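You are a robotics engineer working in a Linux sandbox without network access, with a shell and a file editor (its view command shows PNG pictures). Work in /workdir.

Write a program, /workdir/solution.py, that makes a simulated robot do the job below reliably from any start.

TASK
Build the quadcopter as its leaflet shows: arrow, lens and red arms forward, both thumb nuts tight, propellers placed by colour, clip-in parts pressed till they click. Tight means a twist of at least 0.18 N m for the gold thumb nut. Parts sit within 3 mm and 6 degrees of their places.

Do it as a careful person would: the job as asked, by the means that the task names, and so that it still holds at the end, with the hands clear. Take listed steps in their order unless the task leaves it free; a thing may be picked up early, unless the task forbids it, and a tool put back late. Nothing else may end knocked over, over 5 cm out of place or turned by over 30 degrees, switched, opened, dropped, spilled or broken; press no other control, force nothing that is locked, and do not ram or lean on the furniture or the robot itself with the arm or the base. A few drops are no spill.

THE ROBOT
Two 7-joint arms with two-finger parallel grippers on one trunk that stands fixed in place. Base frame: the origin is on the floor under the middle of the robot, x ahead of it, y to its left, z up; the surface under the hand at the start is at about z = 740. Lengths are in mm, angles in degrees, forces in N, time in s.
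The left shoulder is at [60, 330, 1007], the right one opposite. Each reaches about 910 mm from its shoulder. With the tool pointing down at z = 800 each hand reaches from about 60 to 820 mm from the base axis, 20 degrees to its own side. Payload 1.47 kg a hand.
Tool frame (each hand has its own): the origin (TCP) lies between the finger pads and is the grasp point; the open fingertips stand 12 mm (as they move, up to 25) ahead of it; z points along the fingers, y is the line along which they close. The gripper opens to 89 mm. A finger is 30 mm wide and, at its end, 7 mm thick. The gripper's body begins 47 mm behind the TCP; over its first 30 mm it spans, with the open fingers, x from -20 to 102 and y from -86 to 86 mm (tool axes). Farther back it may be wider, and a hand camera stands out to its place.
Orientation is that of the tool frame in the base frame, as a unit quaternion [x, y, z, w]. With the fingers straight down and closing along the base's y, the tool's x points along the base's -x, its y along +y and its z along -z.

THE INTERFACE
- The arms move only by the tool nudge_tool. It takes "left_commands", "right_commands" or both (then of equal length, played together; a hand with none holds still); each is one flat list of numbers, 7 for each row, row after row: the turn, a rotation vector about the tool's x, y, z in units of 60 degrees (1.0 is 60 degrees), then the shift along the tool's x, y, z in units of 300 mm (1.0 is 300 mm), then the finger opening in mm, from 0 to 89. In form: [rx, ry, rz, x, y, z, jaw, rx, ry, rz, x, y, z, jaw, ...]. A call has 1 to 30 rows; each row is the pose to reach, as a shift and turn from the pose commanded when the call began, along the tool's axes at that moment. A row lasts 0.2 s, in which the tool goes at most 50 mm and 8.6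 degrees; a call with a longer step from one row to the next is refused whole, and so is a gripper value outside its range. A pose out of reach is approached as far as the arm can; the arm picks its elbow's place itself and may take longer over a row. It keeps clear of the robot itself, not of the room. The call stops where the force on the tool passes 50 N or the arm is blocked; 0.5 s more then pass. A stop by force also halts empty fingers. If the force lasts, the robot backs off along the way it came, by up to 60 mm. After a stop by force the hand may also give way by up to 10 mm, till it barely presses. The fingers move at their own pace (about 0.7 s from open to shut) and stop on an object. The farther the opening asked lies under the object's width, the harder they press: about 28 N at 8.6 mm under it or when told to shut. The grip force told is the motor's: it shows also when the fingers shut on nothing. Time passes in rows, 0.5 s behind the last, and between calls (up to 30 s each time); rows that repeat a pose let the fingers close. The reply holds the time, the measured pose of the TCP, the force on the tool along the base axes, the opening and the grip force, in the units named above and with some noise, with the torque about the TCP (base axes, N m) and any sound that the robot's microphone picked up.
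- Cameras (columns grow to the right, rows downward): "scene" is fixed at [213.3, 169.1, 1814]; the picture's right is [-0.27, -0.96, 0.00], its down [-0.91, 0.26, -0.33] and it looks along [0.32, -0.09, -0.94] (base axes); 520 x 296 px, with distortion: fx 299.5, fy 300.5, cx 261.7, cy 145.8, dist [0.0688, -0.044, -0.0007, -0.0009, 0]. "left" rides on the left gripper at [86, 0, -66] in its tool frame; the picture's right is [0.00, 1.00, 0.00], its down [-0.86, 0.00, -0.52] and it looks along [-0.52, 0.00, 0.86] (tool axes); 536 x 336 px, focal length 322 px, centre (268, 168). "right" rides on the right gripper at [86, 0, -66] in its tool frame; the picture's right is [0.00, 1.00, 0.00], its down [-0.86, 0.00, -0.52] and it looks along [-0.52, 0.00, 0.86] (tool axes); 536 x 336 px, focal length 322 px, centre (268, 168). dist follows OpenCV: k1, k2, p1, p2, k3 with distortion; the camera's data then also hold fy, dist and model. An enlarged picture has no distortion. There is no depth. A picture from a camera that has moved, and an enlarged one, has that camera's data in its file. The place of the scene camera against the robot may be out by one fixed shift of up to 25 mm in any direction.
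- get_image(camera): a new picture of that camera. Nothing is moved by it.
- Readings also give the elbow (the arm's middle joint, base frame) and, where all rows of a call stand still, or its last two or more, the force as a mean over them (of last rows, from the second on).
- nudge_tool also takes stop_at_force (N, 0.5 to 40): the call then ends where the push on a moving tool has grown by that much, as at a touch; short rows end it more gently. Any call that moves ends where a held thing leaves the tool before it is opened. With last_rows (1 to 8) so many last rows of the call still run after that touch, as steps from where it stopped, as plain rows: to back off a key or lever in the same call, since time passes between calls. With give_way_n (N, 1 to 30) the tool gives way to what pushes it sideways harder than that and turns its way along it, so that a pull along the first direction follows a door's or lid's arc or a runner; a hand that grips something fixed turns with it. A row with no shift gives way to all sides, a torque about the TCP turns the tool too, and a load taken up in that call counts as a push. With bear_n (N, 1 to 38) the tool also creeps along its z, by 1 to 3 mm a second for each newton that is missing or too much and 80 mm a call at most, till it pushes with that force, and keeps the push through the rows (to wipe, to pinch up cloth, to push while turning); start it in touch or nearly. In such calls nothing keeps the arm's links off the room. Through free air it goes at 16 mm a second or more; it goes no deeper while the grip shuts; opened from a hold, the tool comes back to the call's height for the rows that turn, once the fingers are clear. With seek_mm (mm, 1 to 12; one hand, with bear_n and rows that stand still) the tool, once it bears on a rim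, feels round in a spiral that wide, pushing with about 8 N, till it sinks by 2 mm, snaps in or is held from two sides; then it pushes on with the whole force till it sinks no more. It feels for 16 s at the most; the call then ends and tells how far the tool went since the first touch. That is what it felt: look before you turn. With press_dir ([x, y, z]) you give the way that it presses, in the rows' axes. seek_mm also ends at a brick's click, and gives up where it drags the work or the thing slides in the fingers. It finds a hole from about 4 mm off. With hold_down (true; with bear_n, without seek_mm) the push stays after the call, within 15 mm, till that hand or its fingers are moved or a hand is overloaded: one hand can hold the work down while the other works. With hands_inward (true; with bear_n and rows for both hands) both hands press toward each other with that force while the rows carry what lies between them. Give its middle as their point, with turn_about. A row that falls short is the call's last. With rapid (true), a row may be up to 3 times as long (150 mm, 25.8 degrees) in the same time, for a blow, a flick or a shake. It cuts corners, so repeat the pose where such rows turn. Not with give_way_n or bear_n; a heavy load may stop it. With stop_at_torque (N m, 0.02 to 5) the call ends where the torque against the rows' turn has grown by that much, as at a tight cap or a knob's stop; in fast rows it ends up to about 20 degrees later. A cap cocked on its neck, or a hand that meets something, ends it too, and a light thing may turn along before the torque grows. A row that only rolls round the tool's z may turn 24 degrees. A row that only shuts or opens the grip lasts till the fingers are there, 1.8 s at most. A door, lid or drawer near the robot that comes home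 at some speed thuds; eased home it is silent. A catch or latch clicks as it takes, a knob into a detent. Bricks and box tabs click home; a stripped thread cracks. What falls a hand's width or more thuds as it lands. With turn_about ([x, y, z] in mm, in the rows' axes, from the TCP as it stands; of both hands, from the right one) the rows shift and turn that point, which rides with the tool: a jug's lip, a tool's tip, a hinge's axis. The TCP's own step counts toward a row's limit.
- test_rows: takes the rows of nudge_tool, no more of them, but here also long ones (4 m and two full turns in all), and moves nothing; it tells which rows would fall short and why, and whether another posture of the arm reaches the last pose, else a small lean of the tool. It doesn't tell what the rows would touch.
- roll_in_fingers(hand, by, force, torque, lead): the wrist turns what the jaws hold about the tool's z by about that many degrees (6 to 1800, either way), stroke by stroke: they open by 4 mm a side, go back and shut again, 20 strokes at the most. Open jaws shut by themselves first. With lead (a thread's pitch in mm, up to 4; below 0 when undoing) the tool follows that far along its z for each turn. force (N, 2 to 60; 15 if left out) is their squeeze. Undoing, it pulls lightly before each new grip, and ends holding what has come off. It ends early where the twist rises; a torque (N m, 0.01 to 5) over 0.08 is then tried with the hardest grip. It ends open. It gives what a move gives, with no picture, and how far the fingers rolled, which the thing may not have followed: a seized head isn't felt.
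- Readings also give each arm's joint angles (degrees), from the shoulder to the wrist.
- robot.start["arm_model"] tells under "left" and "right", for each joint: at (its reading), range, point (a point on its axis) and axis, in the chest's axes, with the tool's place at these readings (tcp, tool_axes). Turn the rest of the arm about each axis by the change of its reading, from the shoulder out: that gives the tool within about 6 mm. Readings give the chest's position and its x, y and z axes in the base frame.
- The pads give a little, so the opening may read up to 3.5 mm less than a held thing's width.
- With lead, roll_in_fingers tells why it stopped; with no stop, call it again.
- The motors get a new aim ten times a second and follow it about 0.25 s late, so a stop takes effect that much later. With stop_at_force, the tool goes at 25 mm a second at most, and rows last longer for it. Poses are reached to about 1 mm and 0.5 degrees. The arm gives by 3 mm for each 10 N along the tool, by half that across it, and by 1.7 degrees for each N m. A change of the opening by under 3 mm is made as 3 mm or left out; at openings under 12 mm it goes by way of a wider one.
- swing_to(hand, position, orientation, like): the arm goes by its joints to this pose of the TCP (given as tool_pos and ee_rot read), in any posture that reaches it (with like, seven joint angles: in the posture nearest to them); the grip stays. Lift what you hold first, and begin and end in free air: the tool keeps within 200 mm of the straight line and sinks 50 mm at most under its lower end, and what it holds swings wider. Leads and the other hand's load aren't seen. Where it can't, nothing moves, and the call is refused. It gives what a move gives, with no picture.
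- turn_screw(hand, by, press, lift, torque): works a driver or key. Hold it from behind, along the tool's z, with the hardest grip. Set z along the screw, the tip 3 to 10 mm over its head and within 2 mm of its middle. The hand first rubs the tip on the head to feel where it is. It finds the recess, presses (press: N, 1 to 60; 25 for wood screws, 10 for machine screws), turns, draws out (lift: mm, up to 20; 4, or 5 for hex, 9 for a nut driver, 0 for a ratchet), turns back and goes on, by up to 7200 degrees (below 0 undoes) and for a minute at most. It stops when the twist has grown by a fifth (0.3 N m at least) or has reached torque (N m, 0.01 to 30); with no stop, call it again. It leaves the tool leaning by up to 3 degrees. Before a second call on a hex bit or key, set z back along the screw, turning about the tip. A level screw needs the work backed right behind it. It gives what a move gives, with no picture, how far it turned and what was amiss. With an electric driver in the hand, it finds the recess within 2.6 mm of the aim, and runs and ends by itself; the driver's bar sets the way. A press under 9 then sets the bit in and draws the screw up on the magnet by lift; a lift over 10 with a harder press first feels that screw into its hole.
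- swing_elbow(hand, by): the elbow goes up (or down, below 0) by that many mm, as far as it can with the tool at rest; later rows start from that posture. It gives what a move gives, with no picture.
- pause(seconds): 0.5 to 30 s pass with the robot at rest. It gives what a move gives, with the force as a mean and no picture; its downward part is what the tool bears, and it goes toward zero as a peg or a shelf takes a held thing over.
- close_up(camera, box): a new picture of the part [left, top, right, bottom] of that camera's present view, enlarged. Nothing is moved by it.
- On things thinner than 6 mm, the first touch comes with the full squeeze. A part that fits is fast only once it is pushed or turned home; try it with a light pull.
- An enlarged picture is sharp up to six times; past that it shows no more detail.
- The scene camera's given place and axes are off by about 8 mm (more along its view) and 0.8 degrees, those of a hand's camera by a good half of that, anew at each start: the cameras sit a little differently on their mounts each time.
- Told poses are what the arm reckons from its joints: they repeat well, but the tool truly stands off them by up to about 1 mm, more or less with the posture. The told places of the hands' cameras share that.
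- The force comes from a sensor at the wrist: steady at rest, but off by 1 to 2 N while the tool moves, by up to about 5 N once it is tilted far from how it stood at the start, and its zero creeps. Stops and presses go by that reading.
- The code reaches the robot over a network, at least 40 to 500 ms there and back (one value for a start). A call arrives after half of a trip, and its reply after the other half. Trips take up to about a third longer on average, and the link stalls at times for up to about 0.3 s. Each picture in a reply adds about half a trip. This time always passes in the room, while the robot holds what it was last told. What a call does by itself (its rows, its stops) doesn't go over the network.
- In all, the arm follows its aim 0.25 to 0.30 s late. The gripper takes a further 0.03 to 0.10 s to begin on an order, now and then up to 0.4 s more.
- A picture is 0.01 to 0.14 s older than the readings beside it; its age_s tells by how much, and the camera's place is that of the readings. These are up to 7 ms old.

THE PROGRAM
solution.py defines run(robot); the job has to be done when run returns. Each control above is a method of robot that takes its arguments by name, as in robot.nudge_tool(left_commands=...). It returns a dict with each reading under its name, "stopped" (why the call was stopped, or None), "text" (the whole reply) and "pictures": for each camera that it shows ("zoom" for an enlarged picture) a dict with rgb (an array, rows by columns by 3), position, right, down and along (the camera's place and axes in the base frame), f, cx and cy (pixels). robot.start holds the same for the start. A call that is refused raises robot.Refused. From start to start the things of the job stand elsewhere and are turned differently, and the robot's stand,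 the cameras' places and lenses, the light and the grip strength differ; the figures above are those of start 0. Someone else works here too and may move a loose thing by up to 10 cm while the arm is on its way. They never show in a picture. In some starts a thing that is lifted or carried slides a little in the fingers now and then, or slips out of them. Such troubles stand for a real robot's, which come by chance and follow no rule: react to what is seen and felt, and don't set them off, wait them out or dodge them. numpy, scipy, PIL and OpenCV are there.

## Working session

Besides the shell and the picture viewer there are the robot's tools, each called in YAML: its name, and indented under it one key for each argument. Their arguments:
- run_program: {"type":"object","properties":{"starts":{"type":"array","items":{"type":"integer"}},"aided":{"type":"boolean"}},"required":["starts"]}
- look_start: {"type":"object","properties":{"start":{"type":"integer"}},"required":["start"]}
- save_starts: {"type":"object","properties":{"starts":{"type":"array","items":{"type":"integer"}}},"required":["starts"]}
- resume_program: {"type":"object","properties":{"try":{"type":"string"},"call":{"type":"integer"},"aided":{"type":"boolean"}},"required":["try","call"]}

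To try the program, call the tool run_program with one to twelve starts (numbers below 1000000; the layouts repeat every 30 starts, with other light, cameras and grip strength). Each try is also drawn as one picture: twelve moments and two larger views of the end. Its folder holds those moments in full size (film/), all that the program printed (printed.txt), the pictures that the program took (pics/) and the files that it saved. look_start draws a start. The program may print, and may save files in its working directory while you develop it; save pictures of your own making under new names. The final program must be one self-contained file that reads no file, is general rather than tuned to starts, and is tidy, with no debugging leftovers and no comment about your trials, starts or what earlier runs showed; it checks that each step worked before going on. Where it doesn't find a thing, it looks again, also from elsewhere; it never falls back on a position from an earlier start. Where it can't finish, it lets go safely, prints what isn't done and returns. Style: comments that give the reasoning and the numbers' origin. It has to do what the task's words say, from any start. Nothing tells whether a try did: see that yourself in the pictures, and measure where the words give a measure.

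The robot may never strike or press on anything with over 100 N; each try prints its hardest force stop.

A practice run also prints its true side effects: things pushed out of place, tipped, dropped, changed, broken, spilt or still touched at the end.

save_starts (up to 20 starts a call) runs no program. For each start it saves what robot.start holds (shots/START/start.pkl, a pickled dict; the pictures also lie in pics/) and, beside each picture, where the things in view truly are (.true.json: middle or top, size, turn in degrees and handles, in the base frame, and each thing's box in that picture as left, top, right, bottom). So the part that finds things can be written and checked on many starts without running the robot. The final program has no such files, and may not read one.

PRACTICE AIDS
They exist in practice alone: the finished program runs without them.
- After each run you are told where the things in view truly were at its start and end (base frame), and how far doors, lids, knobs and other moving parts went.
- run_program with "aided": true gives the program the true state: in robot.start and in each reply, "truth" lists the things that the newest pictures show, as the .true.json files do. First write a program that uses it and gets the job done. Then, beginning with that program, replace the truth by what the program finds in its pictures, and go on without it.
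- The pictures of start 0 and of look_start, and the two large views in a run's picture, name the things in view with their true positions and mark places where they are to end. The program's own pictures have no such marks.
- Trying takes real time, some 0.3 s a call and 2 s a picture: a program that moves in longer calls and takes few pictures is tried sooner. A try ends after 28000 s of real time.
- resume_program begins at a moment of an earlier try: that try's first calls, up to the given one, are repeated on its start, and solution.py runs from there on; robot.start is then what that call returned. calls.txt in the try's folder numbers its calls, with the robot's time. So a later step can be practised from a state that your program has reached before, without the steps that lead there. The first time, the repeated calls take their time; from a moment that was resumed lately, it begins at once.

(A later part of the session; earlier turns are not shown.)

```bash
cd /workdir && cat src/d_motion.py src/e_bench.py
```

```text
# ---------------------------------------------------------------------------
# The arms
# ---------------------------------------------------------------------------
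TABLE = 740.0
BENCH_EDGE = 215.0  # x of the bench top's near edge
DOWN = pose(R=np.diag([1.0, -1, -1]))  # fingers down, the camera on the side of +x


class Trouble(Exception):
    """A step went wrong in a way that a fresh look and another try may mend."""


def tool_at(p, yaw, along=-Z):
    """A tool pose: first set fingers down with the camera toward yaw, then leaned to point along."""
    return pose(p) @ swing(-Z, along) @ turn(Z, yaw) @ DOWN


def yaw_of(T):
    return heading((swing(T[:3, 2], -Z) @ T)[:3, 0])


class Linkage:
    """An arm's joints, for telling beforehand which poses it reaches and in what posture."""

    def __init__(self, model, chest):
        self.at, self.range = np.array(model["at"]), np.array(model["range"])
        self.points, self.axes = carry(chest, model["point"]), unit(model["axis"]) @ chest[:3, :3].T
        self.tool = chest @ pose(model["tcp"], Rotation.from_matrix(np.array(model["tool_axes"]).T).as_matrix())
        self.shoulder, self.sense = self.points[0], np.sign(self.axes[0, 2])

    def forward(self, joints):
        """The tool's pose, and its turn and shift for a radian of each joint."""
        R, p, axes, points = np.eye(3), np.zeros(3), [], []
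        for angle, point, axis in zip(np.radians(joints - self.at), self.points, self.axes):
            axes.append(R @ axis)
            points.append(R @ point + p)
            R = R @ cv2.Rodrigues(axis * angle)[0]
            p = points[-1] - R @ point
        T = pose(p, R) @ self.tool
        return T, np.hstack([axes, np.cross(axes, T[:3, 3] - np.array(points))]).T

    def roll(self, T):
        """Nearly the last joint's angle: how far the camera is turned from facing away from the shoulder."""
        return wrap(yaw_of(T) - self.bearing(T))

    def bearing(self, T):
        return heading(carry(T, (0, 0, -250)) - self.shoulder)

    def posture(self, T):
        """Joint angles that reach T with the elbow up and some room to spare, or None."""
        wrist = carry(T, (0, 0, -250)) - self.shoulder
        if norm(wrist) > 725:  # upper arm, forearm and the wrist's offset, all in line
            return None
        wish = np.array([self.sense * self.bearing(T), 20, 0, 100, 0, 80, -self.sense * self.roll(T)])
        freedom = np.array([3, 10, 1, 10, 2, 10, 10.0])  # the third and fifth joints are to stay near 0
        joints, scale = wish.copy(), np.r_[np.full(3, 200.0), np.ones(3)]
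        for step in range(25):
            now, J = self.forward(joints)
            miss = scale * np.r_[twist(T @ inv(now))[:3], T[:3, 3] - now[:3, 3]]
            if norm(miss) < 0.5:
                spare = np.minimum(joints - self.range[:, 0], self.range[:, 1] - joints).min()
                # The arm is straight when the fourth joint is at about 23 degrees.
                return joints if spare > 6 and joints[3] > 30 else None
            J = scale[:, None] * J * freedom
            back = np.radians(wish - joints) / freedom * (0.3 if step < 8 else 0)
            move = np.degrees(freedom * (back + J.T @ np.linalg.solve(J @ J.T + 400 * np.eye(6), miss - J @ back)))
            joints += move * min(1, 30 / np.abs(move).max())
        return None


class Hand:
    """One arm with its camera, and the latest readings of both."""

    def __init__(self, rig, name):
        self.rig, self.name = rig, name
        start = rig.robot.start
        self.side = 1 if name == "left" else -1
        self.arm = Linkage(start["arm_model"][name], pose(start["chest position"], np.array(start["chest axes"]).T))
        self.shoulder, self.roll = self.arm.shoulder, self.arm.roll
        self.correction, self.grey = np.eye(4), np.full(3, 135.0)
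        self.bias = np.zeros(3)
        self.note(start)
        # The readings of the TCP stand off the told place of the camera by a fixed shift.
        self.bias = np.array(start["pictures"][name]["position"]) - (self.tool @ LENS)[:3, 3]
        self.note(start)
        self.jaw, self.load, self.parked = 89.0, None, False

    def note(self, reply):
        turned = Rotation.from_quat(reply[self.name + "_ee_rot"]).as_matrix()
        self.tool = pose(np.array(reply[self.name + "_tool_pos"]) + self.bias, turned)
        self.force = np.array(reply[self.name + "_ft_force"])
        self.opening = reply[self.name + "_opening"]
        self.joints = np.array(reply[self.name + "_joint angles"])

    def line(self, A, B, mm=48.0, degrees=8.3):
        """Poses from A to B. The wrist rolls the way that doesn't pass its end stop."""
        lean = [twist(swing(-Z, T[:3, 2]))[:3] for T in (A, B)]
        spin = wrap(yaw_of(B) - yaw_of(A))
        if abs(spin) > 25:
            spin = self.roll(B) - self.roll(A) + wrap(self.arm.bearing(B) - self.arm.bearing(A))
        count = int(max(norm(B[:3, 3] - A[:3, 3]) / mm, np.hypot(spin, np.degrees(norm(lean[1] - lean[0]))) / degrees)) + 1
        while True:
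            poses = [untwist(np.r_[lean[0] + (lean[1] - lean[0]) * s, A[:3, 3] + (B[:3, 3] - A[:3, 3]) * s])
                     @ turn(Z, yaw_of(A) + spin * s) @ DOWN for s in np.linspace(0, 1, count + 1)]
            if all(gap(a, b)[1] <= degrees for a, b in zip(poses, poses[1:])):
                return poses[1:]
            count += 1

    def rows(self, poses, jaw=None):
        steps = [twist(inv(self.tool) @ T) for T in poses]
        return [float(x) for v in steps for x in (*np.degrees(v[:3]) / 60, *v[3:] / 300, self.jaw if jaw is None else jaw)]

    def nudge(self, poses, **options):
        return self.rig.call("nudge_tool", **{self.name + "_commands": self.rows(poses)}, **options)

    def follow(self, goals, mm=48.0, **options):
        """Goes through the goals in straight lines; ends early where the robot stops a call."""
        poses = [T for A, B in zip([self.tool] + goals, goals) for T in self.line(A, B, mm)]
        while True:
            # A call's rows are counted from its first pose, so it can't hold half a turn.
            count = next((i for i, T in enumerate(poses[:30]) if gap(self.tool, T)[1] > 165), 30)
            reply, poses = self.nudge(poses[:count], **options), poses[count:]
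            if reply["stopped"] or not poses:
                return reply

    def swing_to(self, T, joints):
        quaternion = Rotation.from_matrix(T[:3, :3]).as_quat()
        return self.rig.call("swing_to", hand=self.name, position=(T[:3, 3] - self.bias).tolist(),
                             orientation=quaternion.tolist(), like=joints.tolist())

    def set_jaw(self, jaw):
        self.jaw = float(np.clip(jaw, 0, 89))
        return self.nudge([self.tool])

    def picture(self, points=None, margin=10):
        """A picture, enlarged round these points if they leave room for that."""
        size = self.rig.size
        box = None
        if points is not None:
            local = carry(inv(self.tool @ LENS @ self.correction), points)
            pixels = local[:, :2] / local[:, 2:] * self.rig.focal[self.name] + size / 2
            pad = margin * self.rig.focal[self.name] / local[:, 2].min()
            low, high = np.maximum(pixels.min(0) - pad, 0), np.minimum(pixels.max(0) + pad, size)
            half = max(((high - low) / size).max(), 1 / 5) * size / 2
            middle = np.clip((low + high) / 2, half, size - half)
            if half[0] < 0.45 * size[0]:
                box = [int(v) for v in (*(middle - half), *(middle + half))]
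        if box:
            data = self.rig.call("close_up", camera=self.name, box=box)["pictures"]["zoom"]
        else:
            data = self.rig.call("get_image", camera=self.name)["pictures"][self.name]
        picture = Picture(data, self.correction, self.grey)
        picture.hands = [(fingers(round(self.opening)), picture.tool)]
        return picture


def viewpoint(target, distance, yaw, pitch):
    """The tool pose whose camera faces the target from that far, pitch degrees off straight down."""
    along = carry(turn(Z, yaw) @ turn(Y, pitch), -Z)
    T = turn(Z, yaw) @ turn(Y, pitch - angle_between(LENS[:3, 2], Z)) @ DOWN
    return pose(np.asarray(target) - along * distance - carry(T, LENS[:3, 3])) @ T


class Rig:
    """The robot with its two hands."""

    def __init__(self, robot):
        self.robot, self.time = robot, 0.0
        pictures = robot.start["pictures"]
        self.size = np.array(pictures["left"]["rgb"].shape[1::-1])
        self.focal = {name: pictures[name]["f"] for name in ("left", "right")}
        self.hands = self.left, self.right = Hand(self, "left"), Hand(self, "right")

    def other(self, hand):
        return self.right if hand is self.left else self.left

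    def call(self, control, **arguments):
        reply = getattr(self.robot, control)(**arguments)
        if "left_tool_pos" in reply:
            self.time = reply["time"]
            for hand in self.hands:
                hand.note(reply)
        return reply


def calibrate(pictures, shape, T):
    """Finds how the camera truly sits on its mount from several pictures of one still thing.

    Each picture gives the thing's pose before the camera; only the right correction makes them
    all agree on one pose in the room. Returns the correction and that pose.
    """
    correction = np.eye(4)
    mount = stiffness(0.6, (4, 4, 6))  # the stated errors of a hand's camera
    for reaches in ((8, 5, 3, 1.5), (2, 1), (1, 0.7)):
        views = []
        for picture in pictures:
            picture.camera = picture.told @ correction
            fit = fit_pose(shape, T, [picture], stiffness(5, 15), reaches)
            if fit.share > 0.35:
                # The arm's own reckoning is off by some 0.4 mm and 0.07 degrees from pose to pose.
                spread = np.linalg.inv(fit.information + stiffness(5, 15)) + np.linalg.inv(stiffness(0.07, 0.4))
                views.append((picture.told, inv(picture.camera) @ fit.T, np.linalg.cholesky(np.linalg.inv(spread)).T))

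        def misfit(v):
            moved, place = untwist(v[:6]), T @ untwist(v[6:])
            flat = np.r_[place[:2, 2] / np.radians(0.15), (place[2, 3] - TABLE) / 1.5]
            return np.concatenate([root @ twist(inv(told @ moved @ seen) @ place) for told, seen, root in views]
                                  + [np.sqrt(mount) @ v[:6], flat])

        result = least_squares(misfit, np.r_[twist(correction), np.zeros(6)], loss="soft_l1", f_scale=2, x_scale="jac")
        correction, T = untwist(result.x[:6]), T @ untwist(result.x[6:])
    for picture in pictures:
        picture.camera = picture.told @ correction
    return correction, T, len(views), np.sqrt(np.mean(result.fun ** 2))


# ---------------------------------------------------------------------------
# What is known about the bench
# ---------------------------------------------------------------------------
class Thing:
    def __init__(self, kind, T, seat=None):
        self.kind, self.T = kind, T
        self.seat = seat  # its pose in the hub's frame, once it is mounted
        self.seen = self.laid = False  # whether it has been seen from near, and laid down by a hand

    @property
    def middle(self):
        return carry(self.T, self.kind.shape.middle)

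    @property
    def body(self):
        return self.kind.shape, self.T


class Bench:
    def __init__(self):
        self.level = TABLE
        self.things, self.leaflets = [], []
        self.kept_free = []  # (shape, pose) of places where nothing is to be put down
        self.duds = []  # (kind, place) of what looked like a part from afar but not from near

    def all_of(self, kind):
        return [thing for thing in self.things if thing.kind is kind]

    def loose(self, kind):
        return [thing for thing in self.all_of(kind) if thing.seat is None]

    @property
    def hub(self):
        return self.all_of(HUB)[0]

    def built(self):
        return [thing for thing in self.things if thing.kind is HUB or thing.seat is not None]

    def move_hub(self, T):
        for thing in self.built():
            thing.T = T if thing.kind is HUB else T @ thing.seat

    def bodies(self, *but):
        return [thing.body for thing in self.things if thing not in but] + self.leaflets

    def hiders(self, *but):
        """What may hide a part. Boards lie under the parts, and leaflets behind them."""
        return [thing.body for thing in self.things if thing not in but and thing.kind not in BOARDS]

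    def room(self, shape, T, *but, enough=8.0):
        return room(shape, T, self.bodies(*but), min(enough, lowest(shape, T) - self.level))

    def floor(self, spot):
        """The height of the bench or board at that spot."""
        under = [thing.kind.shape.clearance(carry(inv(thing.T), [(spot[0], spot[1], self.level + 4)]))[0]
                 for thing in self.things if thing.kind in BOARDS]
        return self.level + (8 if min(under, default=1) < 0 else 0)

    def find_leaflets(self, pictures):
        """A leaflet stands on its front edge and leans back by a third of its height."""
        for picture in pictures:
            pixels = np.dstack(np.meshgrid(*map(np.arange, picture.size)))
            places = picture.on_level(pixels, self.level)
            # They stand behind the work, farther off than the middle of any board.
            mask = ((picture.likeness("paper") > 0.5) & (places[..., 0] > 760)).astype(np.uint8)
            mask = cv2.morphologyEx(mask, cv2.MORPH_CLOSE, np.ones((5, 5), np.uint8))
            for patch in patches(cv2.morphologyEx(mask, cv2.MORPH_OPEN, np.ones((5, 5), np.uint8))):
                x, y, _ = places[patch[:, 1], patch[:, 0]].T
                if len(patch) > 4000 and np.ptp(x) > 100:
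                    front = np.percentile(x, 0.5)
                    sides = y[x < front + 30].min(), y[x < front + 30].max()
                    wedge = [(front + back, side, self.level + up) for side in sides
                             for back, up in ((0, 0), (85, 280), (250, 0), (250, 280))]
                    self.leaflets.append((Shape([("paper", wedge)]), np.eye(4)))

    def take_stock(self, pictures, kinds, together=True):
        """Seeks all that is missing of these kinds. Pictures agree only once the cameras are calibrated."""
        for kind in kinds:
            tried, fits = [], []
            while len(self.all_of(kind)) < kind.count:
                for picture in pictures:
                    picture.blockers = self.hiders()
                for picture in pictures:
                    known = self.bodies() if kind in BOARDS else picture.blockers + self.leaflets
                    hidden = cover(picture, picture.hands, 10) | cover(picture, known, 2)
                    for spot in spots_of(kind, picture, hidden, self.level + 4):
                        done = any(norm(spot - old) < (3 if seen is picture else 12 * good) for old, seen, good in tried)
                        if done or not (BENCH_EDGE < spot[0] < 1000 and abs(spot[1]) < 680):
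                            continue
                        views = [picture] + [other for other in pictures
                                             if together and other is not picture and other.shows(other.project(spot)[0], 5)]
                        fit = recognise(kind, views, spot, max(20, 0.8 * kind.shape.radius), self.floor(spot), hidden, kind.rests)
                        tried.append((spot, picture, bool(fit and fit.share > 0.7)))
                        fits.append(fit)
                fits = [fit for fit in fits if fit and self.believable(kind, fit)]
                if not fits:
                    break
                self.add(kind, max(fits, key=lambda fit: fit.merit))

    def believable(self, kind, fit):
        middle = carry(fit.T, kind.shape.middle)
        rivals = [thing for thing in self.things if (thing.kind in BOARDS) == (kind in BOARDS)]
        return (fit.share > 0.4 and fit.matched > 2.5 * kind.shape.radius
                and -20 < lowest(kind.shape, fit.T) - self.level < 60
                and all(norm(middle - thing.middle) > 12 for thing in rivals)
                and all(other is not kind or norm(middle - place) > 15 for other, place in self.duds)
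                and room(kind.shape, fit.T, [thing.body for thing in rivals]) > -3.5)

    def add(self, kind, fit):
        T = fit.T
        if kind in BOARDS:
            # A board lies flat, and its outline alone doesn't tell its ends apart: the rails and
            # the mast's holder are at the end away from the robot.
            T = pose((*T[:2, 3], self.level)) @ turn(Z, (heading(T[:3, 0]) + 90) % 180 - 90)
        self.things.append(Thing(kind, T))
        self.things[-1].fit = fit
```

```bash
cd /workdir && cat src/f_plans.py
```

```text
# ---------------------------------------------------------------------------
# Choosing grasps and places
# ---------------------------------------------------------------------------
CLEAR = 115.0  # nothing on the bench stands higher than this, the built mast (97 mm) included
APPROACH = 55.0  # length of the straight, slow way in to a grasp


class Grasp:
    """A pose of the tool in a part's frame, on one of its pinches."""

    def __init__(self, kind, pinch, T, cost):
        self.kind, self.pinch, self.T, self.cost = kind, pinch, T, cost
        self.shut = whole_hand(round(pinch.width))

    def opening(self, spare):
        return min(89, round(self.pinch.width) + 2 * spare)

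    def fits(self):
        """Whether nothing but the pads would touch the part."""
        return all(room(whole_hand(self.opening(spare)), self.T, [(self.kind.shape, np.eye(4))], 1) > 0.4 for spare in (1, 5))


@functools.lru_cache(maxsize=None)
def grasps_of(kind):
    """All ways to take a kind: each pinch, from all round it, at several depths, either way round."""
    grasps = []
    for pinch in kind.pinches:
        first = -Z if abs(pinch.across[2]) < 0.5 else X
        for angle in np.arange(0, 360, 7.5):
            along = carry(turn(pinch.across, angle), first)
            half = np.abs(along) @ pinch.half
            for overlap in (15, 11.5, 8.7, 6.5, 5):
                if overlap < 2 * half + 7:
                    p = pinch.middle + along * (overlap - half - tip_reach(pinch.width))
                    grasps += [Grasp(kind, pinch, pose(p, np.c_[np.cross(y, along), y, along]),
                                     pinch.cost + 0.3 * max(0, 12 - overlap)) for y in (pinch.across, -pinch.across)]
    return grasps, np.array([grasp.T for grasp in grasps]), np.array([grasp.cost for grasp in grasps])


def lean_of(T):
    """Degrees by which the fingers of one or many tool poses point away from straight down."""
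    return np.degrees(np.arccos(np.clip(-T[..., 2, 2], -1, 1)))


def levelled(kind, T):
    """A round part's pose with its y level, so that one of its pinches closes level."""
    if kind.folds or abs(T[2, 2]) > 0.999:
        return T
    return T @ turn(Z, heading(T[2, :3]))


class Pick:
    """A grasp that a hand can make on a thing where it lies; spare is the gap to each open finger."""

    def __init__(self, hand, thing, grasp, spare, cost):
        self.hand, self.thing, self.grasp, self.spare, self.cost = hand, thing, grasp, spare, cost


class Planner:
    def __init__(self, rig, bench):
        self.rig, self.bench = rig, bench
        self.failed = []  # tool poses at which a grasp has gone wrong

    def above(self, hand, T, bodies):
        """The pose in free air over T, and its posture; bodies are what the tool carries, itself included."""
        rise = max(0, self.bench.level + CLEAR - min(lowest(shape, T @ local) for shape, local in bodies))
        inward = unit((hand.shoulder - T[:3, 3]) * (1, 1, 0))
        for slant in (0, 0.5, 1, -0.5) if rise else (0,):
            high = pose(rise * (Z + slant * inward)) @ T
            joints = hand.arm.posture(high)
            if joints is not None and all(room(shape, high @ local, self.bench.leaflets) > 5 for shape, local in bodies):
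                return high, joints
        return None

    def reaches(self, hand, T, shape):
        """Whether the hand can go to T, back from it along its fingers, and up from either."""
        back = T @ shift(z=-APPROACH)
        return all(hand.arm.posture(P) is not None and self.above(hand, P, [(shape, np.eye(4))]) for P in (T, back))

    def picks(self, thing, hands, extra=0.0, budget=600):
        """The grasps that can be made on a thing, cheapest first. extra is a further cost for each grasp."""
        thing.T = levelled(thing.kind, thing.T)
        grasps, local, cost = grasps_of(thing.kind)
        tools, lean = thing.T @ local, lean_of(thing.T @ local)
        tips = np.array([tip_reach(grasp.pinch.width) for grasp in grasps])
        corner = tools[:, 2, 3] + tips * tools[:, 2, 2] - 15 * np.abs(tools[:, 2, 0])
        cost = np.where((lean < 80) & (corner > self.bench.floor(thing.middle) - 7), cost + extra + 0.02 * lean, np.inf)
        cost[corner < self.bench.level + 1.5] = np.inf
        for old in self.failed:
            cost += 2.5 * (np.abs(tools - old)[:, :3] @ (1, 1, 1, 0.1) < 0.6).all(1)
        wrists = tools[:, :3, 3] - 250 * tools[:, :3, 2]
        queue = []
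        for hand in hands:
            stretch = norm(wrists - hand.shoulder)
            total = np.where(stretch < 722, cost + stretch / 1000, np.inf)
            queue += [(total[i], len(queue) + i, hand, i) for i in np.flatnonzero(np.isfinite(total))]
        queue = [(total, n, hand, grasps[i]) for n, (total, _, hand, i) in enumerate(queue)]
        heapq.heapify(queue)
        while queue and budget:
            total, n, hand, entry = heapq.heappop(queue)
            if isinstance(entry, Pick):
                yield entry
                continue
            T = thing.T @ entry.T
            if hand.arm.posture(T) is None or not entry.fits:
                continue
            budget -= 1
            least = self.bench.room(entry.shut, T, thing, enough=5)
            for spare in (8, 5, 3) if least > 1.2 else ():
                opened = whole_hand(entry.opening(spare))
                gaps = [self.bench.room(opened, T @ shift(z=-back), thing, enough=5) for back in (0, APPROACH / 2)]
                if min(gaps) > 1.2:
                    if self.reaches(hand, T, opened):
                        # Tight places and a wrist near its end stop cost more; it waits for its turn again.
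                        total += 0.25 * (5 - min(gaps + [least])) + 0.15 * (8 - spare) + abs(hand.roll(T)) / 300
                        heapq.heappush(queue, (total, n, hand, Pick(hand, thing, entry, spare, total)))
                    break

    def can_set(self, hand, T, width, *but):
        """Whether the hand can let go of something that wide at T."""
        shapes = [whole_hand(min(89, round(width) + spare)) for spare in (0, 8)]
        return (hand.arm.posture(T) is not None and all(self.bench.room(shape, T, *but, enough=2) > 0.8 for shape in shapes)
                and self.reaches(hand, T, shapes[1]))

    def seat_for(self, hand, tool, width, seats, *but):
        """Of seats that are all right for a part, the one that suits the hand best; tool is in the part's frame."""
        for seat in sorted(seats, key=lambda seat: abs(hand.roll(self.bench.hub.T @ seat @ tool))):
            if self.can_set(hand, self.bench.hub.T @ seat @ tool, width, *but):
                return seat
        return None

    def mounting_cost(self, step):
        """What each grasp costs when the part is pressed home with it."""
        grasps, local, _ = grasps_of(step.kind)
        lean = lean_of(local)
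        firm = np.array([grasp.pinch.firm for grasp in grasps])
        cost = np.where(firm & (lean < step.lean + 1), 0.04 * lean, np.inf)
        if step.kind is MAST:
            # Only a camera on the side of the rod sees the rod's end.
            cost[local[:, 2, 0] > -0.3] = np.inf
        return cost

    def direct(self, thing, step, hands):
        """A pick after which the part can go straight to its seat."""
        for pick in itertools.islice(self.picks(thing, hands, self.mounting_cost(step)), 60):
            if self.seat_for(pick.hand, pick.grasp.T, pick.grasp.pinch.width, step.seats, thing) is not None:
                return pick
        return None

    def free_spots(self, hand, kind, *but):
        """Places on the bare bench with room for a part and the fingers round it, handiest first."""
        others = self.bench.bodies(*but) + self.bench.kept_free
        taken = cKDTree(np.vstack([carry(T, shape.probes)[:, :2] for shape, T in others] + [np.zeros((1, 2))]))
        spots = np.array([(x, hand.side * y) for x in range(250, 700, 20) for y in range(-200, 520, 20)], float)
        spare = np.minimum(taken.query(spots)[0] - 10, spots[:, 0] - BENCH_EDGE - 15) - kind.shape.radius
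        cost = norm(spots - (400, hand.side * 230)) - 5 * np.minimum(spare, 45)
        good = [spots[i] for i in np.argsort(cost) if spare[i] > 5 and self.bench.floor(spots[i]) == self.bench.level]
        chosen = []
        for spot in good:
            if len(chosen) < 4 and all(norm(spot - other) > 70 for other in chosen):
                chosen.append(spot)
        return chosen

    def rest_for(self, hand, thing, tool, width, rests, step=None):
        """Where the hand can lay a part down, if possible so that it can then go straight to its seat."""
        kind, options = thing.kind, []
        for number, up in enumerate(rests):
            if not kind.folds and abs(up[2]) < 0.99:
                # A round part lies on any side: take the one on which the fingers close level.
                side = unit(np.cross(tool[:3, 1], Z))
                sides = [s * side * np.sqrt(1 - up[2] ** 2) + up[2] * Z for s in (-1, 1)] if side.any() else []
            else:
                sides = [up]
            for up in sides:
                if lean_of(swing(up, Z) @ tool) < 80:
                    for rank, spot in enumerate(self.free_spots(hand, kind, thing)):
                        for yaw in range(0, 360, 30):
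                            T = lying(kind, up, yaw, *spot, self.bench.level)
                            options.append((10 * number + rank + abs(hand.roll(T @ tool)) / 180, len(options), T))
        feasible = (T for _, _, T in sorted(options)[:100] if self.can_set(hand, T @ tool, width, thing))
        first, was = None, thing.T
        for T in itertools.islice(feasible, 8 if step else 1):
            first, thing.T = T if first is None else first, T
            onward = step and self.direct(thing, step, self.rig.hands)
            thing.T = was
            if onward:
                return T
        return first

    def relay(self, thing, step, rests):
        """A pick after which the part can be laid down nearby in one of these rests."""
        _, local, _ = grasps_of(thing.kind)
        lean = np.min([lean_of(swing(up, Z) @ local) for up in rests], axis=0)
        extra = np.where(lean < 80, 0.02 * lean, np.inf) if thing.kind is not MAST else 0.0
        for pick in itertools.islice(self.picks(thing, self.rig.hands, extra), 25):
            if self.rest_for(pick.hand, thing, pick.grasp.T, pick.grasp.pinch.width, rests) is not None:
                return pick
        return None

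    def meeting(self, giver, thing, tool, width, step):
        """How the other hand can take a part over: its grasp, and the part's pose in the air."""
        taker = self.rig.other(giver)
        grasps, local, cost = grasps_of(thing.kind)
        # Failing a grasp that mounts the part, one that lays it down the right way up will do.
        cost = cost + np.minimum(self.mounting_cost(step), np.where(lean_of(swing(thing.kind.rests[0], Z) @ local) < 50, 4, np.inf))
        cost = cost + np.where(local[:, :3, 2] @ tool[:3, 2] < 0.2, 0, np.inf)
        for i in np.argsort(cost)[:150]:
            grasp = grasps[i]
            if np.isinf(cost[i]):
                break
            pairs = ((round(width), grasp.opening(6)), (round(width) + 10, grasp.opening(0)))
            if grasp.fits and all(room(whole_hand(b), grasp.T, [(whole_hand(min(89, a)), tool)], 3) > 1.5 for a, b in pairs):
                T = self.meeting_place(giver, tool, taker, grasp.T)
                if T is not None:
                    return grasp, T
        return None

    def meeting_place(self, giver, given, taker, taken):
        """A pose of the part before the chest at which both hands come from their own sides."""
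        left, right = (given, taken) if giver.side > 0 else (taken, given)
        apart, mean = unit(right[:3, 2] - left[:3, 2]), left[:3, 2] + right[:3, 2]
        level = swing(apart, Y)
        options = []
        for x, z in ((470, 1000), (540, 1000)):
            for angle in range(0, 360, 20):
                T = shift(x, 0, z) @ turn(Y, angle) @ level
                postures = [hand.arm.posture(T @ tool @ shift(z=-back))
                            for hand, tool in ((giver, given), (taker, taken)) for back in (0, APPROACH)]
                if all(joints is not None for joints in postures):
                    ease = sum(np.abs(joints[[4, 6]]).sum() for joints in postures) / 600 + (T[:3, :3] @ mean)[2]
                    options.append((ease, len(options), T))
        return min(options)[2] if options else None

    def handover(self, thing, step):
        """A pick after which the other hand can take the part over."""
        tried = []
        for pick in itertools.islice(self.picks(thing, self.rig.hands), 300):
            like = [old for old in tried if old.pinch is pick.grasp.pinch or not thing.kind.folds and old.pinch.width == pick.grasp.pinch.width]
            if len(like) < 6:
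                tried.append(pick.grasp)
                if self.meeting(pick.hand, thing, pick.grasp.T, pick.grasp.pinch.width, step):
                    return pick
        return None

    def site(self):
        """Where to build: a pose of the hub at which both hands reach all four motors, and what lies in its way."""
        bench, hub = self.bench, self.bench.hub
        spine = np.array([carry(turn(Z, a), (r, 0, 0)) for a in range(45, 360, 90) for r in range(0, 151, 15)]
                         + [(0, y, 0) for y in range(-105, 106, 15)])
        motors = spine[10:44:11]
        trees = [(thing, cKDTree(carry(thing.T, thing.kind.shape.probes)[:, :2])) for thing in bench.things if thing is not hub]
        places = [pose((*hub.T[:2, 3], bench.level)) @ turn(Z, heading(hub.T[:3, 0]))]
        places += [shift(x, y, bench.level) @ turn(Z, yaw)
                   for x in range(340, 561, 20) for y in range(-120, 121, 20) for yaw in range(0, 180, 15)]
        points = np.array([carry(T, spine)[:, :2] for T in places])
        ends = np.array([carry(T, motors)[:, :2] for T in places])
        stretch = np.max([norm(ends - hand.shoulder[:2]).max(1) for hand in self.rig.hands], axis=0)
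        cost = np.where((stretch < 700) & (points[..., 0].min(1) > BENCH_EDGE + 20), stretch / 200, np.inf)
        cost[0] -= 0.5
        spare = {thing: tree.query(points)[0].min(1) for thing, tree in trees}
        for thing, distance in spare.items():
            # An arm's motor is 16 mm in radius, and the fingers beside an arm reach out 30 mm.
            cost += np.where(distance < 28, 100, 0) if thing.kind in BOARDS else 3 * (distance < 40) + ramp(distance, 70, 40)
        best = int(np.argmin(cost))
        return places[best], best > 0, [thing for thing in spare if thing.kind not in BOARDS and spare[thing][best] < 40]
```

```bash
cd /workdir && cat src/g_handling.py
```

```text
# ---------------------------------------------------------------------------
# Moving about, looking and handling
# ---------------------------------------------------------------------------
class Load:
    """A thing in the fingers: its pose in the tool frame, and the pinch by which it is held."""

    def __init__(self, thing, T, pinch):
        self.thing, self.T, self.pinch, self.share = thing, T, pinch, 0.0


class Worker:
    def __init__(self, robot):
        self.rig, self.bench = Rig(robot), Bench()
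        self.planner = Planner(self.rig, self.bench)

    # -- moving about --

    def carried(self, hand):
        bodies = [(whole_hand(round(max(hand.opening, hand.jaw))), np.eye(4))]
        return bodies + ([(hand.load.thing.kind.shape, hand.load.T)] if hand.load else [])

    def height(self, hand, T):
        return min(lowest(shape, T @ local) for shape, local in self.carried(hand)) - self.bench.level

    def slide(self, hand, T, slow=False):
        """A straight move that has to arrive; slow ones end at a touch."""
        reply = hand.follow([T], mm=12, stop_at_force=6) if slow else hand.follow([T], mm=30)
        if reply["stopped"] or gap(hand.tool, T)[0] > 3:
            raise Trouble(f"the {hand.name} hand didn't get where it was sent")

    def rise(self, hand):
        if self.height(hand, hand.tool) < CLEAR - 15:
            high = self.planner.above(hand, hand.tool, self.carried(hand))
            inward = unit((hand.shoulder - hand.tool[:3, 3]) * (1, 1, 0))
            hand.follow([high[0] if high else pose(CLEAR * (Z + 0.3 * inward)) @ hand.tool], mm=35)

    def swings_clear(self, hand, start, end):
        bodies = self.carried(hand)
        low = min(CLEAR - 20, self.height(hand, hand.arm.forward(start)[0]) - 5)
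        for share in np.linspace(0, 1, 13)[1:-1]:
            T = hand.arm.forward(start + (end - start) * share)[0]
            if self.height(hand, T) < low or any(room(shape, T @ local, self.bench.leaflets) < 5 for shape, local in bodies):
                return False
        return True

    def swing(self, hand, T, joints):
        """By the joints to a pose in free air: at once, or else by way of a high pose near the robot."""
        between = []
        for share in (0.5, 0, 1):
            bearing = hand.arm.bearing(hand.tool) * (1 - share) + hand.arm.bearing(T) * share
            roll = np.clip(hand.roll(hand.tool) * (1 - share) + hand.roll(T) * share, -150, 150)
            between.append(tool_at(hand.shoulder + carry(turn(Z, bearing), (460, 0, 10)), bearing + roll))
        for route in ([], between[:1], between[1:]):
            stops = [(P, hand.arm.posture(P)) for P in route] + [(T, joints)]
            postures = [hand.joints] + [posture for _, posture in stops]
            if all(self.swings_clear(hand, a, b) for a, b in zip(postures, postures[1:])):
                try:
                    for P, posture in stops:
                        if hand.swing_to(P, posture)["stopped"]:
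                            raise Trouble(f"the {hand.name} arm was stopped on its way")
                    return
                except self.rig.robot.Refused:
                    continue
        raise Trouble(f"the {hand.name} arm found no way")

    def travel(self, hand, T, alone=True):
        """Brings the tool to T through free air, having sent the other hand aside."""
        if alone:
            self.park(self.rig.other(hand))
        hand.parked = False
        high = self.planner.above(hand, T, self.carried(hand))
        if high is None:
            raise Trouble(f"a pose is out of the {hand.name} hand's reach")
        self.rise(hand)
        self.swing(hand, *high)
        if hand.load and hand.opening < hand.load.pinch.width / 2 - 1:
            raise Trouble(f"the {hand.load.thing.kind.name} slipped out of the fingers")
        if self.height(hand, T) < CLEAR - 1 or hand.jaw and abs(hand.opening - hand.jaw) > 3:
            self.slide(hand, T)

    def park(self, hand):
        if not hand.parked:
            self.travel(hand, tool_at((330, hand.side * 590, 1000), hand.side * 45), alone=False)
            hand.parked = True

    # -- looking --

    def viewpoints(self, hand, target, wishes):
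        """For each wished (distance, roll, pitch) of the camera, the nearest pose that the hand can take."""
        bodies, poses = self.carried(hand), []
        changes = sorted(((d, r, p) for d in (0, 50, 110) for r in range(-180, 180, 30) for p in (0, -12, 12, 25)),
                         key=lambda c: c[0] / 2 + abs(c[1]) / 2 + abs(c[2]))
        for distance, roll, pitch in wishes:
            for d, r, p in changes:
                T = viewpoint(target, distance + d, heading(target - hand.shoulder) + roll + r, pitch + p)
                if (self.height(hand, T) > CLEAR - 1 and all(gap(T, other)[1] > 20 for other in poses)
                        and self.planner.above(hand, T, bodies)):
                    poses.append(T)
                    break
        return poses

    def picture_of(self, hand, points, *subjects):
        picture = hand.picture(points)
        picture.blockers = self.bench.hiders(*subjects)
        if hand.load and hand.load.thing not in subjects:
            picture.hands.append((hand.load.thing.kind.shape, picture.tool @ hand.load.T))
        return picture

    def views(self, hand, thing, wishes, margin=12):
        points = np.vstack([carry(thing.T, thing.kind.shape.points) + margin * v for v in (X, -X, Y, -Y)])
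        pictures = []
        for T in self.viewpoints(hand, thing.middle, wishes):
            self.travel(hand, T)
            pictures.append(self.picture_of(hand, points, thing))
        if not pictures:
            raise Trouble(f"the {hand.name} camera can't get near the {thing.kind.name}")
        return pictures

    def nearest_hand(self, point):
        return min(self.rig.hands, key=lambda hand: norm(point - hand.shoulder) - 120 * (not hand.parked))

    def overview(self, spots, distance=430):
        """Pictures from straight above these spots."""
        pictures = {hand: [] for hand in self.rig.hands}
        for x, y in spots:
            target = np.array([x, y, self.bench.level])
            hand = self.rig.left if y > 0 else self.rig.right
            for T in self.viewpoints(hand, target, [(distance, -heading(target - hand.shoulder), 0)]):
                self.travel(hand, T)
                pictures[hand].append(hand.picture())
        return pictures

    def locate(self, thing, hand):
        """A close look at a loose thing from two sides. Forgets it where it isn't there."""
        kind, bench = thing.kind, self.bench
        distance = 175 + 0.5 * kind.shape.radius
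        pictures = self.views(hand, thing, [(distance, -45, 22), (distance, 45, 38)])
        fit = fit_pose(kind.shape, thing.T, pictures, stiffness(6, 5), (5, 3, 1.5, 1))
        fit.merit = fit.share * np.sqrt(fit.matched)
        if fit.share < 0.65 or len(kind.rests) > 1 and kind not in (RED_ARM, WHITE_ARM):
            hidden = cover(pictures[0], pictures[0].hands + pictures[0].blockers, 2)
            floor = max(bench.floor(thing.middle), lowest(kind.shape, thing.T) - 3)
            other = recognise(kind, pictures, thing.middle, 25, floor, hidden, kind.rests)
            fit = other if other and other.merit > fit.merit else fit
        if fit.share < 0.42 or fit.matched < 3 * kind.shape.radius:
            if not thing.seen:
                bench.duds.append((kind, thing.middle))
            bench.things.remove(thing)
            raise Trouble(f"the {kind.name} isn't where it was seen")
        thing.T, thing.seen = fit.T, True
        return pictures

    # -- handling --

    def close_on(self, hand, thing, grasp):
        """Shuts the fingers, which draws the part to their middle."""
        pinch = grasp.pinch
        hand.set_jaw(0)
        if not pinch.width - 4.5 < hand.opening < pinch.width + 4.5 or hand.opening < 0.8:
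            return False
        T = inv(hand.tool) @ thing.T
        middle, across = carry(T, pinch.middle), T[:3, :3] @ pinch.across
        hand.load = Load(thing, shift(y=-middle[1]) @ turned_about(T, middle, swing(across, Y * np.sign(across[1]))), pinch)
        return True

    def check_load(self, hand, picture=None):
        """Measures how the held part sits in the fingers; it may have slid or turned between the pads."""
        load, shape = hand.load, hand.load.thing.kind.shape
        if hand.opening < load.pinch.width / 2 - 1 or hand.opening < 0.8:
            raise Trouble(f"the {load.thing.kind.name} slipped out of the fingers")
        picture = picture or hand.picture(carry(hand.tool @ load.T, shape.points))
        picture.blockers = []
        # The pads leave a part free along x and z and about y, and hold it in the other ways.
        R, (a, b, c) = load.T[:3, :3], load.pinch.middle
        lever = np.block([[R, np.zeros((3, 3))], [R @ [[0, c, -b], [-c, 0, a], [b, -a, 0]], R]])
        prior = lever.T @ stiffness((1.2, 2.5, 1.2), (1.2, 0.5, 1.2)) @ lever / (1 if load.pinch.firm else 9)
        fit = fit_pose(shape, picture.tool @ load.T, [picture], prior, (2.5, 1.5, 1, 0.7))
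        if fit.share < max(0.55, 0.8 * load.share):
            middle = carry(load.T, load.pinch.middle)
            for x, z, angle in itertools.product((0, -5, 5), (0, -4, 4), (0, -14, 14)):
                T = picture.tool @ shift(x, 0, z) @ turned_about(load.T, middle, turn(Y, angle))
                other = fit_pose(shape, T, [picture], prior / 4, (4, 2.5, 1.5, 0.7))
                fit = other if other.matched * other.share > 1.25 * fit.matched * fit.share else fit
        if fit.share > 0.35:
            load.T, load.share = inv(picture.tool) @ fit.T, fit.share
        return fit.share > 0.35

    def take(self, pick, pictures):
        """Makes a planned grasp and lifts the thing."""
        hand, thing, grasp, shape = pick.hand, pick.thing, pick.grasp, pick.thing.kind.shape
        hand.jaw = grasp.opening(pick.spare)
        self.travel(hand, thing.T @ grasp.T @ shift(z=-APPROACH))
        picture = self.picture_of(hand, carry(thing.T, shape.points), thing)
        if fit_pose(shape, thing.T, [picture], stiffness(2, 1.5), (2.5, 1.5, 1)).share < 0.33:
            raise Trouble(f"the {thing.kind.name} no longer lies as it did")
        thing.T = fit_pose(shape, thing.T, pictures + [picture], stiffness(2, 2), (2, 1, 0.7)).T
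        goal = thing.T @ grasp.T
        hand.follow([goal @ shift(z=-APPROACH + 8), goal], mm=10, stop_at_force=5)
        if gap(hand.tool, goal)[0] > 2.5 or not self.close_on(hand, thing, grasp):
            self.planner.failed.append(goal)
            self.let_go(hand, hand.opening if hand.jaw == 0 else grasp.pinch.width)
            raise Trouble(f"the fingers didn't close on the {thing.kind.name} as they should")
        self.bench.things.remove(thing)
        # Straight up at first, off any peg.
        lifted = shift(z=22) @ hand.tool
        if hand.arm.posture(lifted) is not None:
            hand.follow([lifted], mm=8, stop_at_force=30)
        self.rise(hand)
        if thing.kind is not HUB and not self.check_load(hand):
            raise Trouble(f"the {thing.kind.name} doesn't sit in the fingers as it should")

    def let_go(self, hand, width):
        """Opens a little, then draws back along the fingers."""
        hand.set_jaw(width + 9)
        hand.load = None
        hand.follow([hand.tool @ shift(z=-30), hand.tool @ shift(z=-APPROACH)], mm=15)

    def put_down(self, hand, T):
        """Lowers the held thing until it touches down at T, and leaves it there."""
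        load = hand.load
        goal = T @ inv(load.T)
        self.travel(hand, shift(z=60) @ goal)
        hand.follow([shift(z=-6) @ goal], mm=8, stop_at_force=3.5)
        load.thing.T = hand.tool @ load.T
        if lowest(load.thing.kind.shape, load.thing.T) - self.bench.level > 12:
            self.bench.kept_free.append(load.thing.body)
            raise Trouble(f"something lies where the {load.thing.kind.name} was to be put down")
        self.bench.things.append(load.thing)
        self.let_go(hand, hand.opening)

    def lay_aside(self, hand, step=None):
        load = hand.load
        T = self.planner.rest_for(hand, load.thing, inv(load.T), load.pinch.width, load.thing.kind.rests, step)
        if T is None:
            raise Trouble(f"there is no place to put the {load.thing.kind.name} down")
        self.put_down(hand, T)

    def hand_over(self, giver, step):
        """The other hand takes the part from another side; returns that hand."""
        load, taker = giver.load, self.rig.other(giver)
        thing, shape = load.thing, load.thing.kind.shape
        meeting = self.planner.meeting(giver, thing, inv(load.T), load.pinch.width, step)
        if meeting is None:
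            raise Trouble(f"the {thing.kind.name} can't be handed over")
        grasp, T = meeting
        self.travel(giver, T @ inv(load.T))
        self.check_load(giver)
        thing.T = giver.tool @ load.T
        taker.jaw = grasp.opening(6)
        self.travel(taker, thing.T @ grasp.T @ shift(z=-APPROACH - 60), alone=False)
        self.slide(taker, thing.T @ grasp.T @ shift(z=-30))
        picture = taker.picture(carry(thing.T, shape.points))
        picture.hands.append((fingers(round(giver.opening)), giver.tool))
        fit = fit_pose(shape, thing.T, [picture], stiffness(2, 1.2), (3, 2, 1, 0.7))
        thing.T = fit.T if fit.share > 0.35 else thing.T
        taker.follow([thing.T @ grasp.T @ shift(z=-18), thing.T @ grasp.T], mm=6, stop_at_force=3)
        taken = gap(taker.tool, thing.T @ grasp.T)[0] < 3 and self.close_on(taker, thing, grasp)
        leaver = giver if taken else taker
        self.let_go(leaver, load.pinch.width if taken else grasp.pinch.width)
        leaver.follow([leaver.tool @ shift(z=-60)])
        self.park(leaver)
        if not taken or not self.check_load(taker):
            raise Trouble(f"handing the {thing.kind.name} over went wrong")
        return taker
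```

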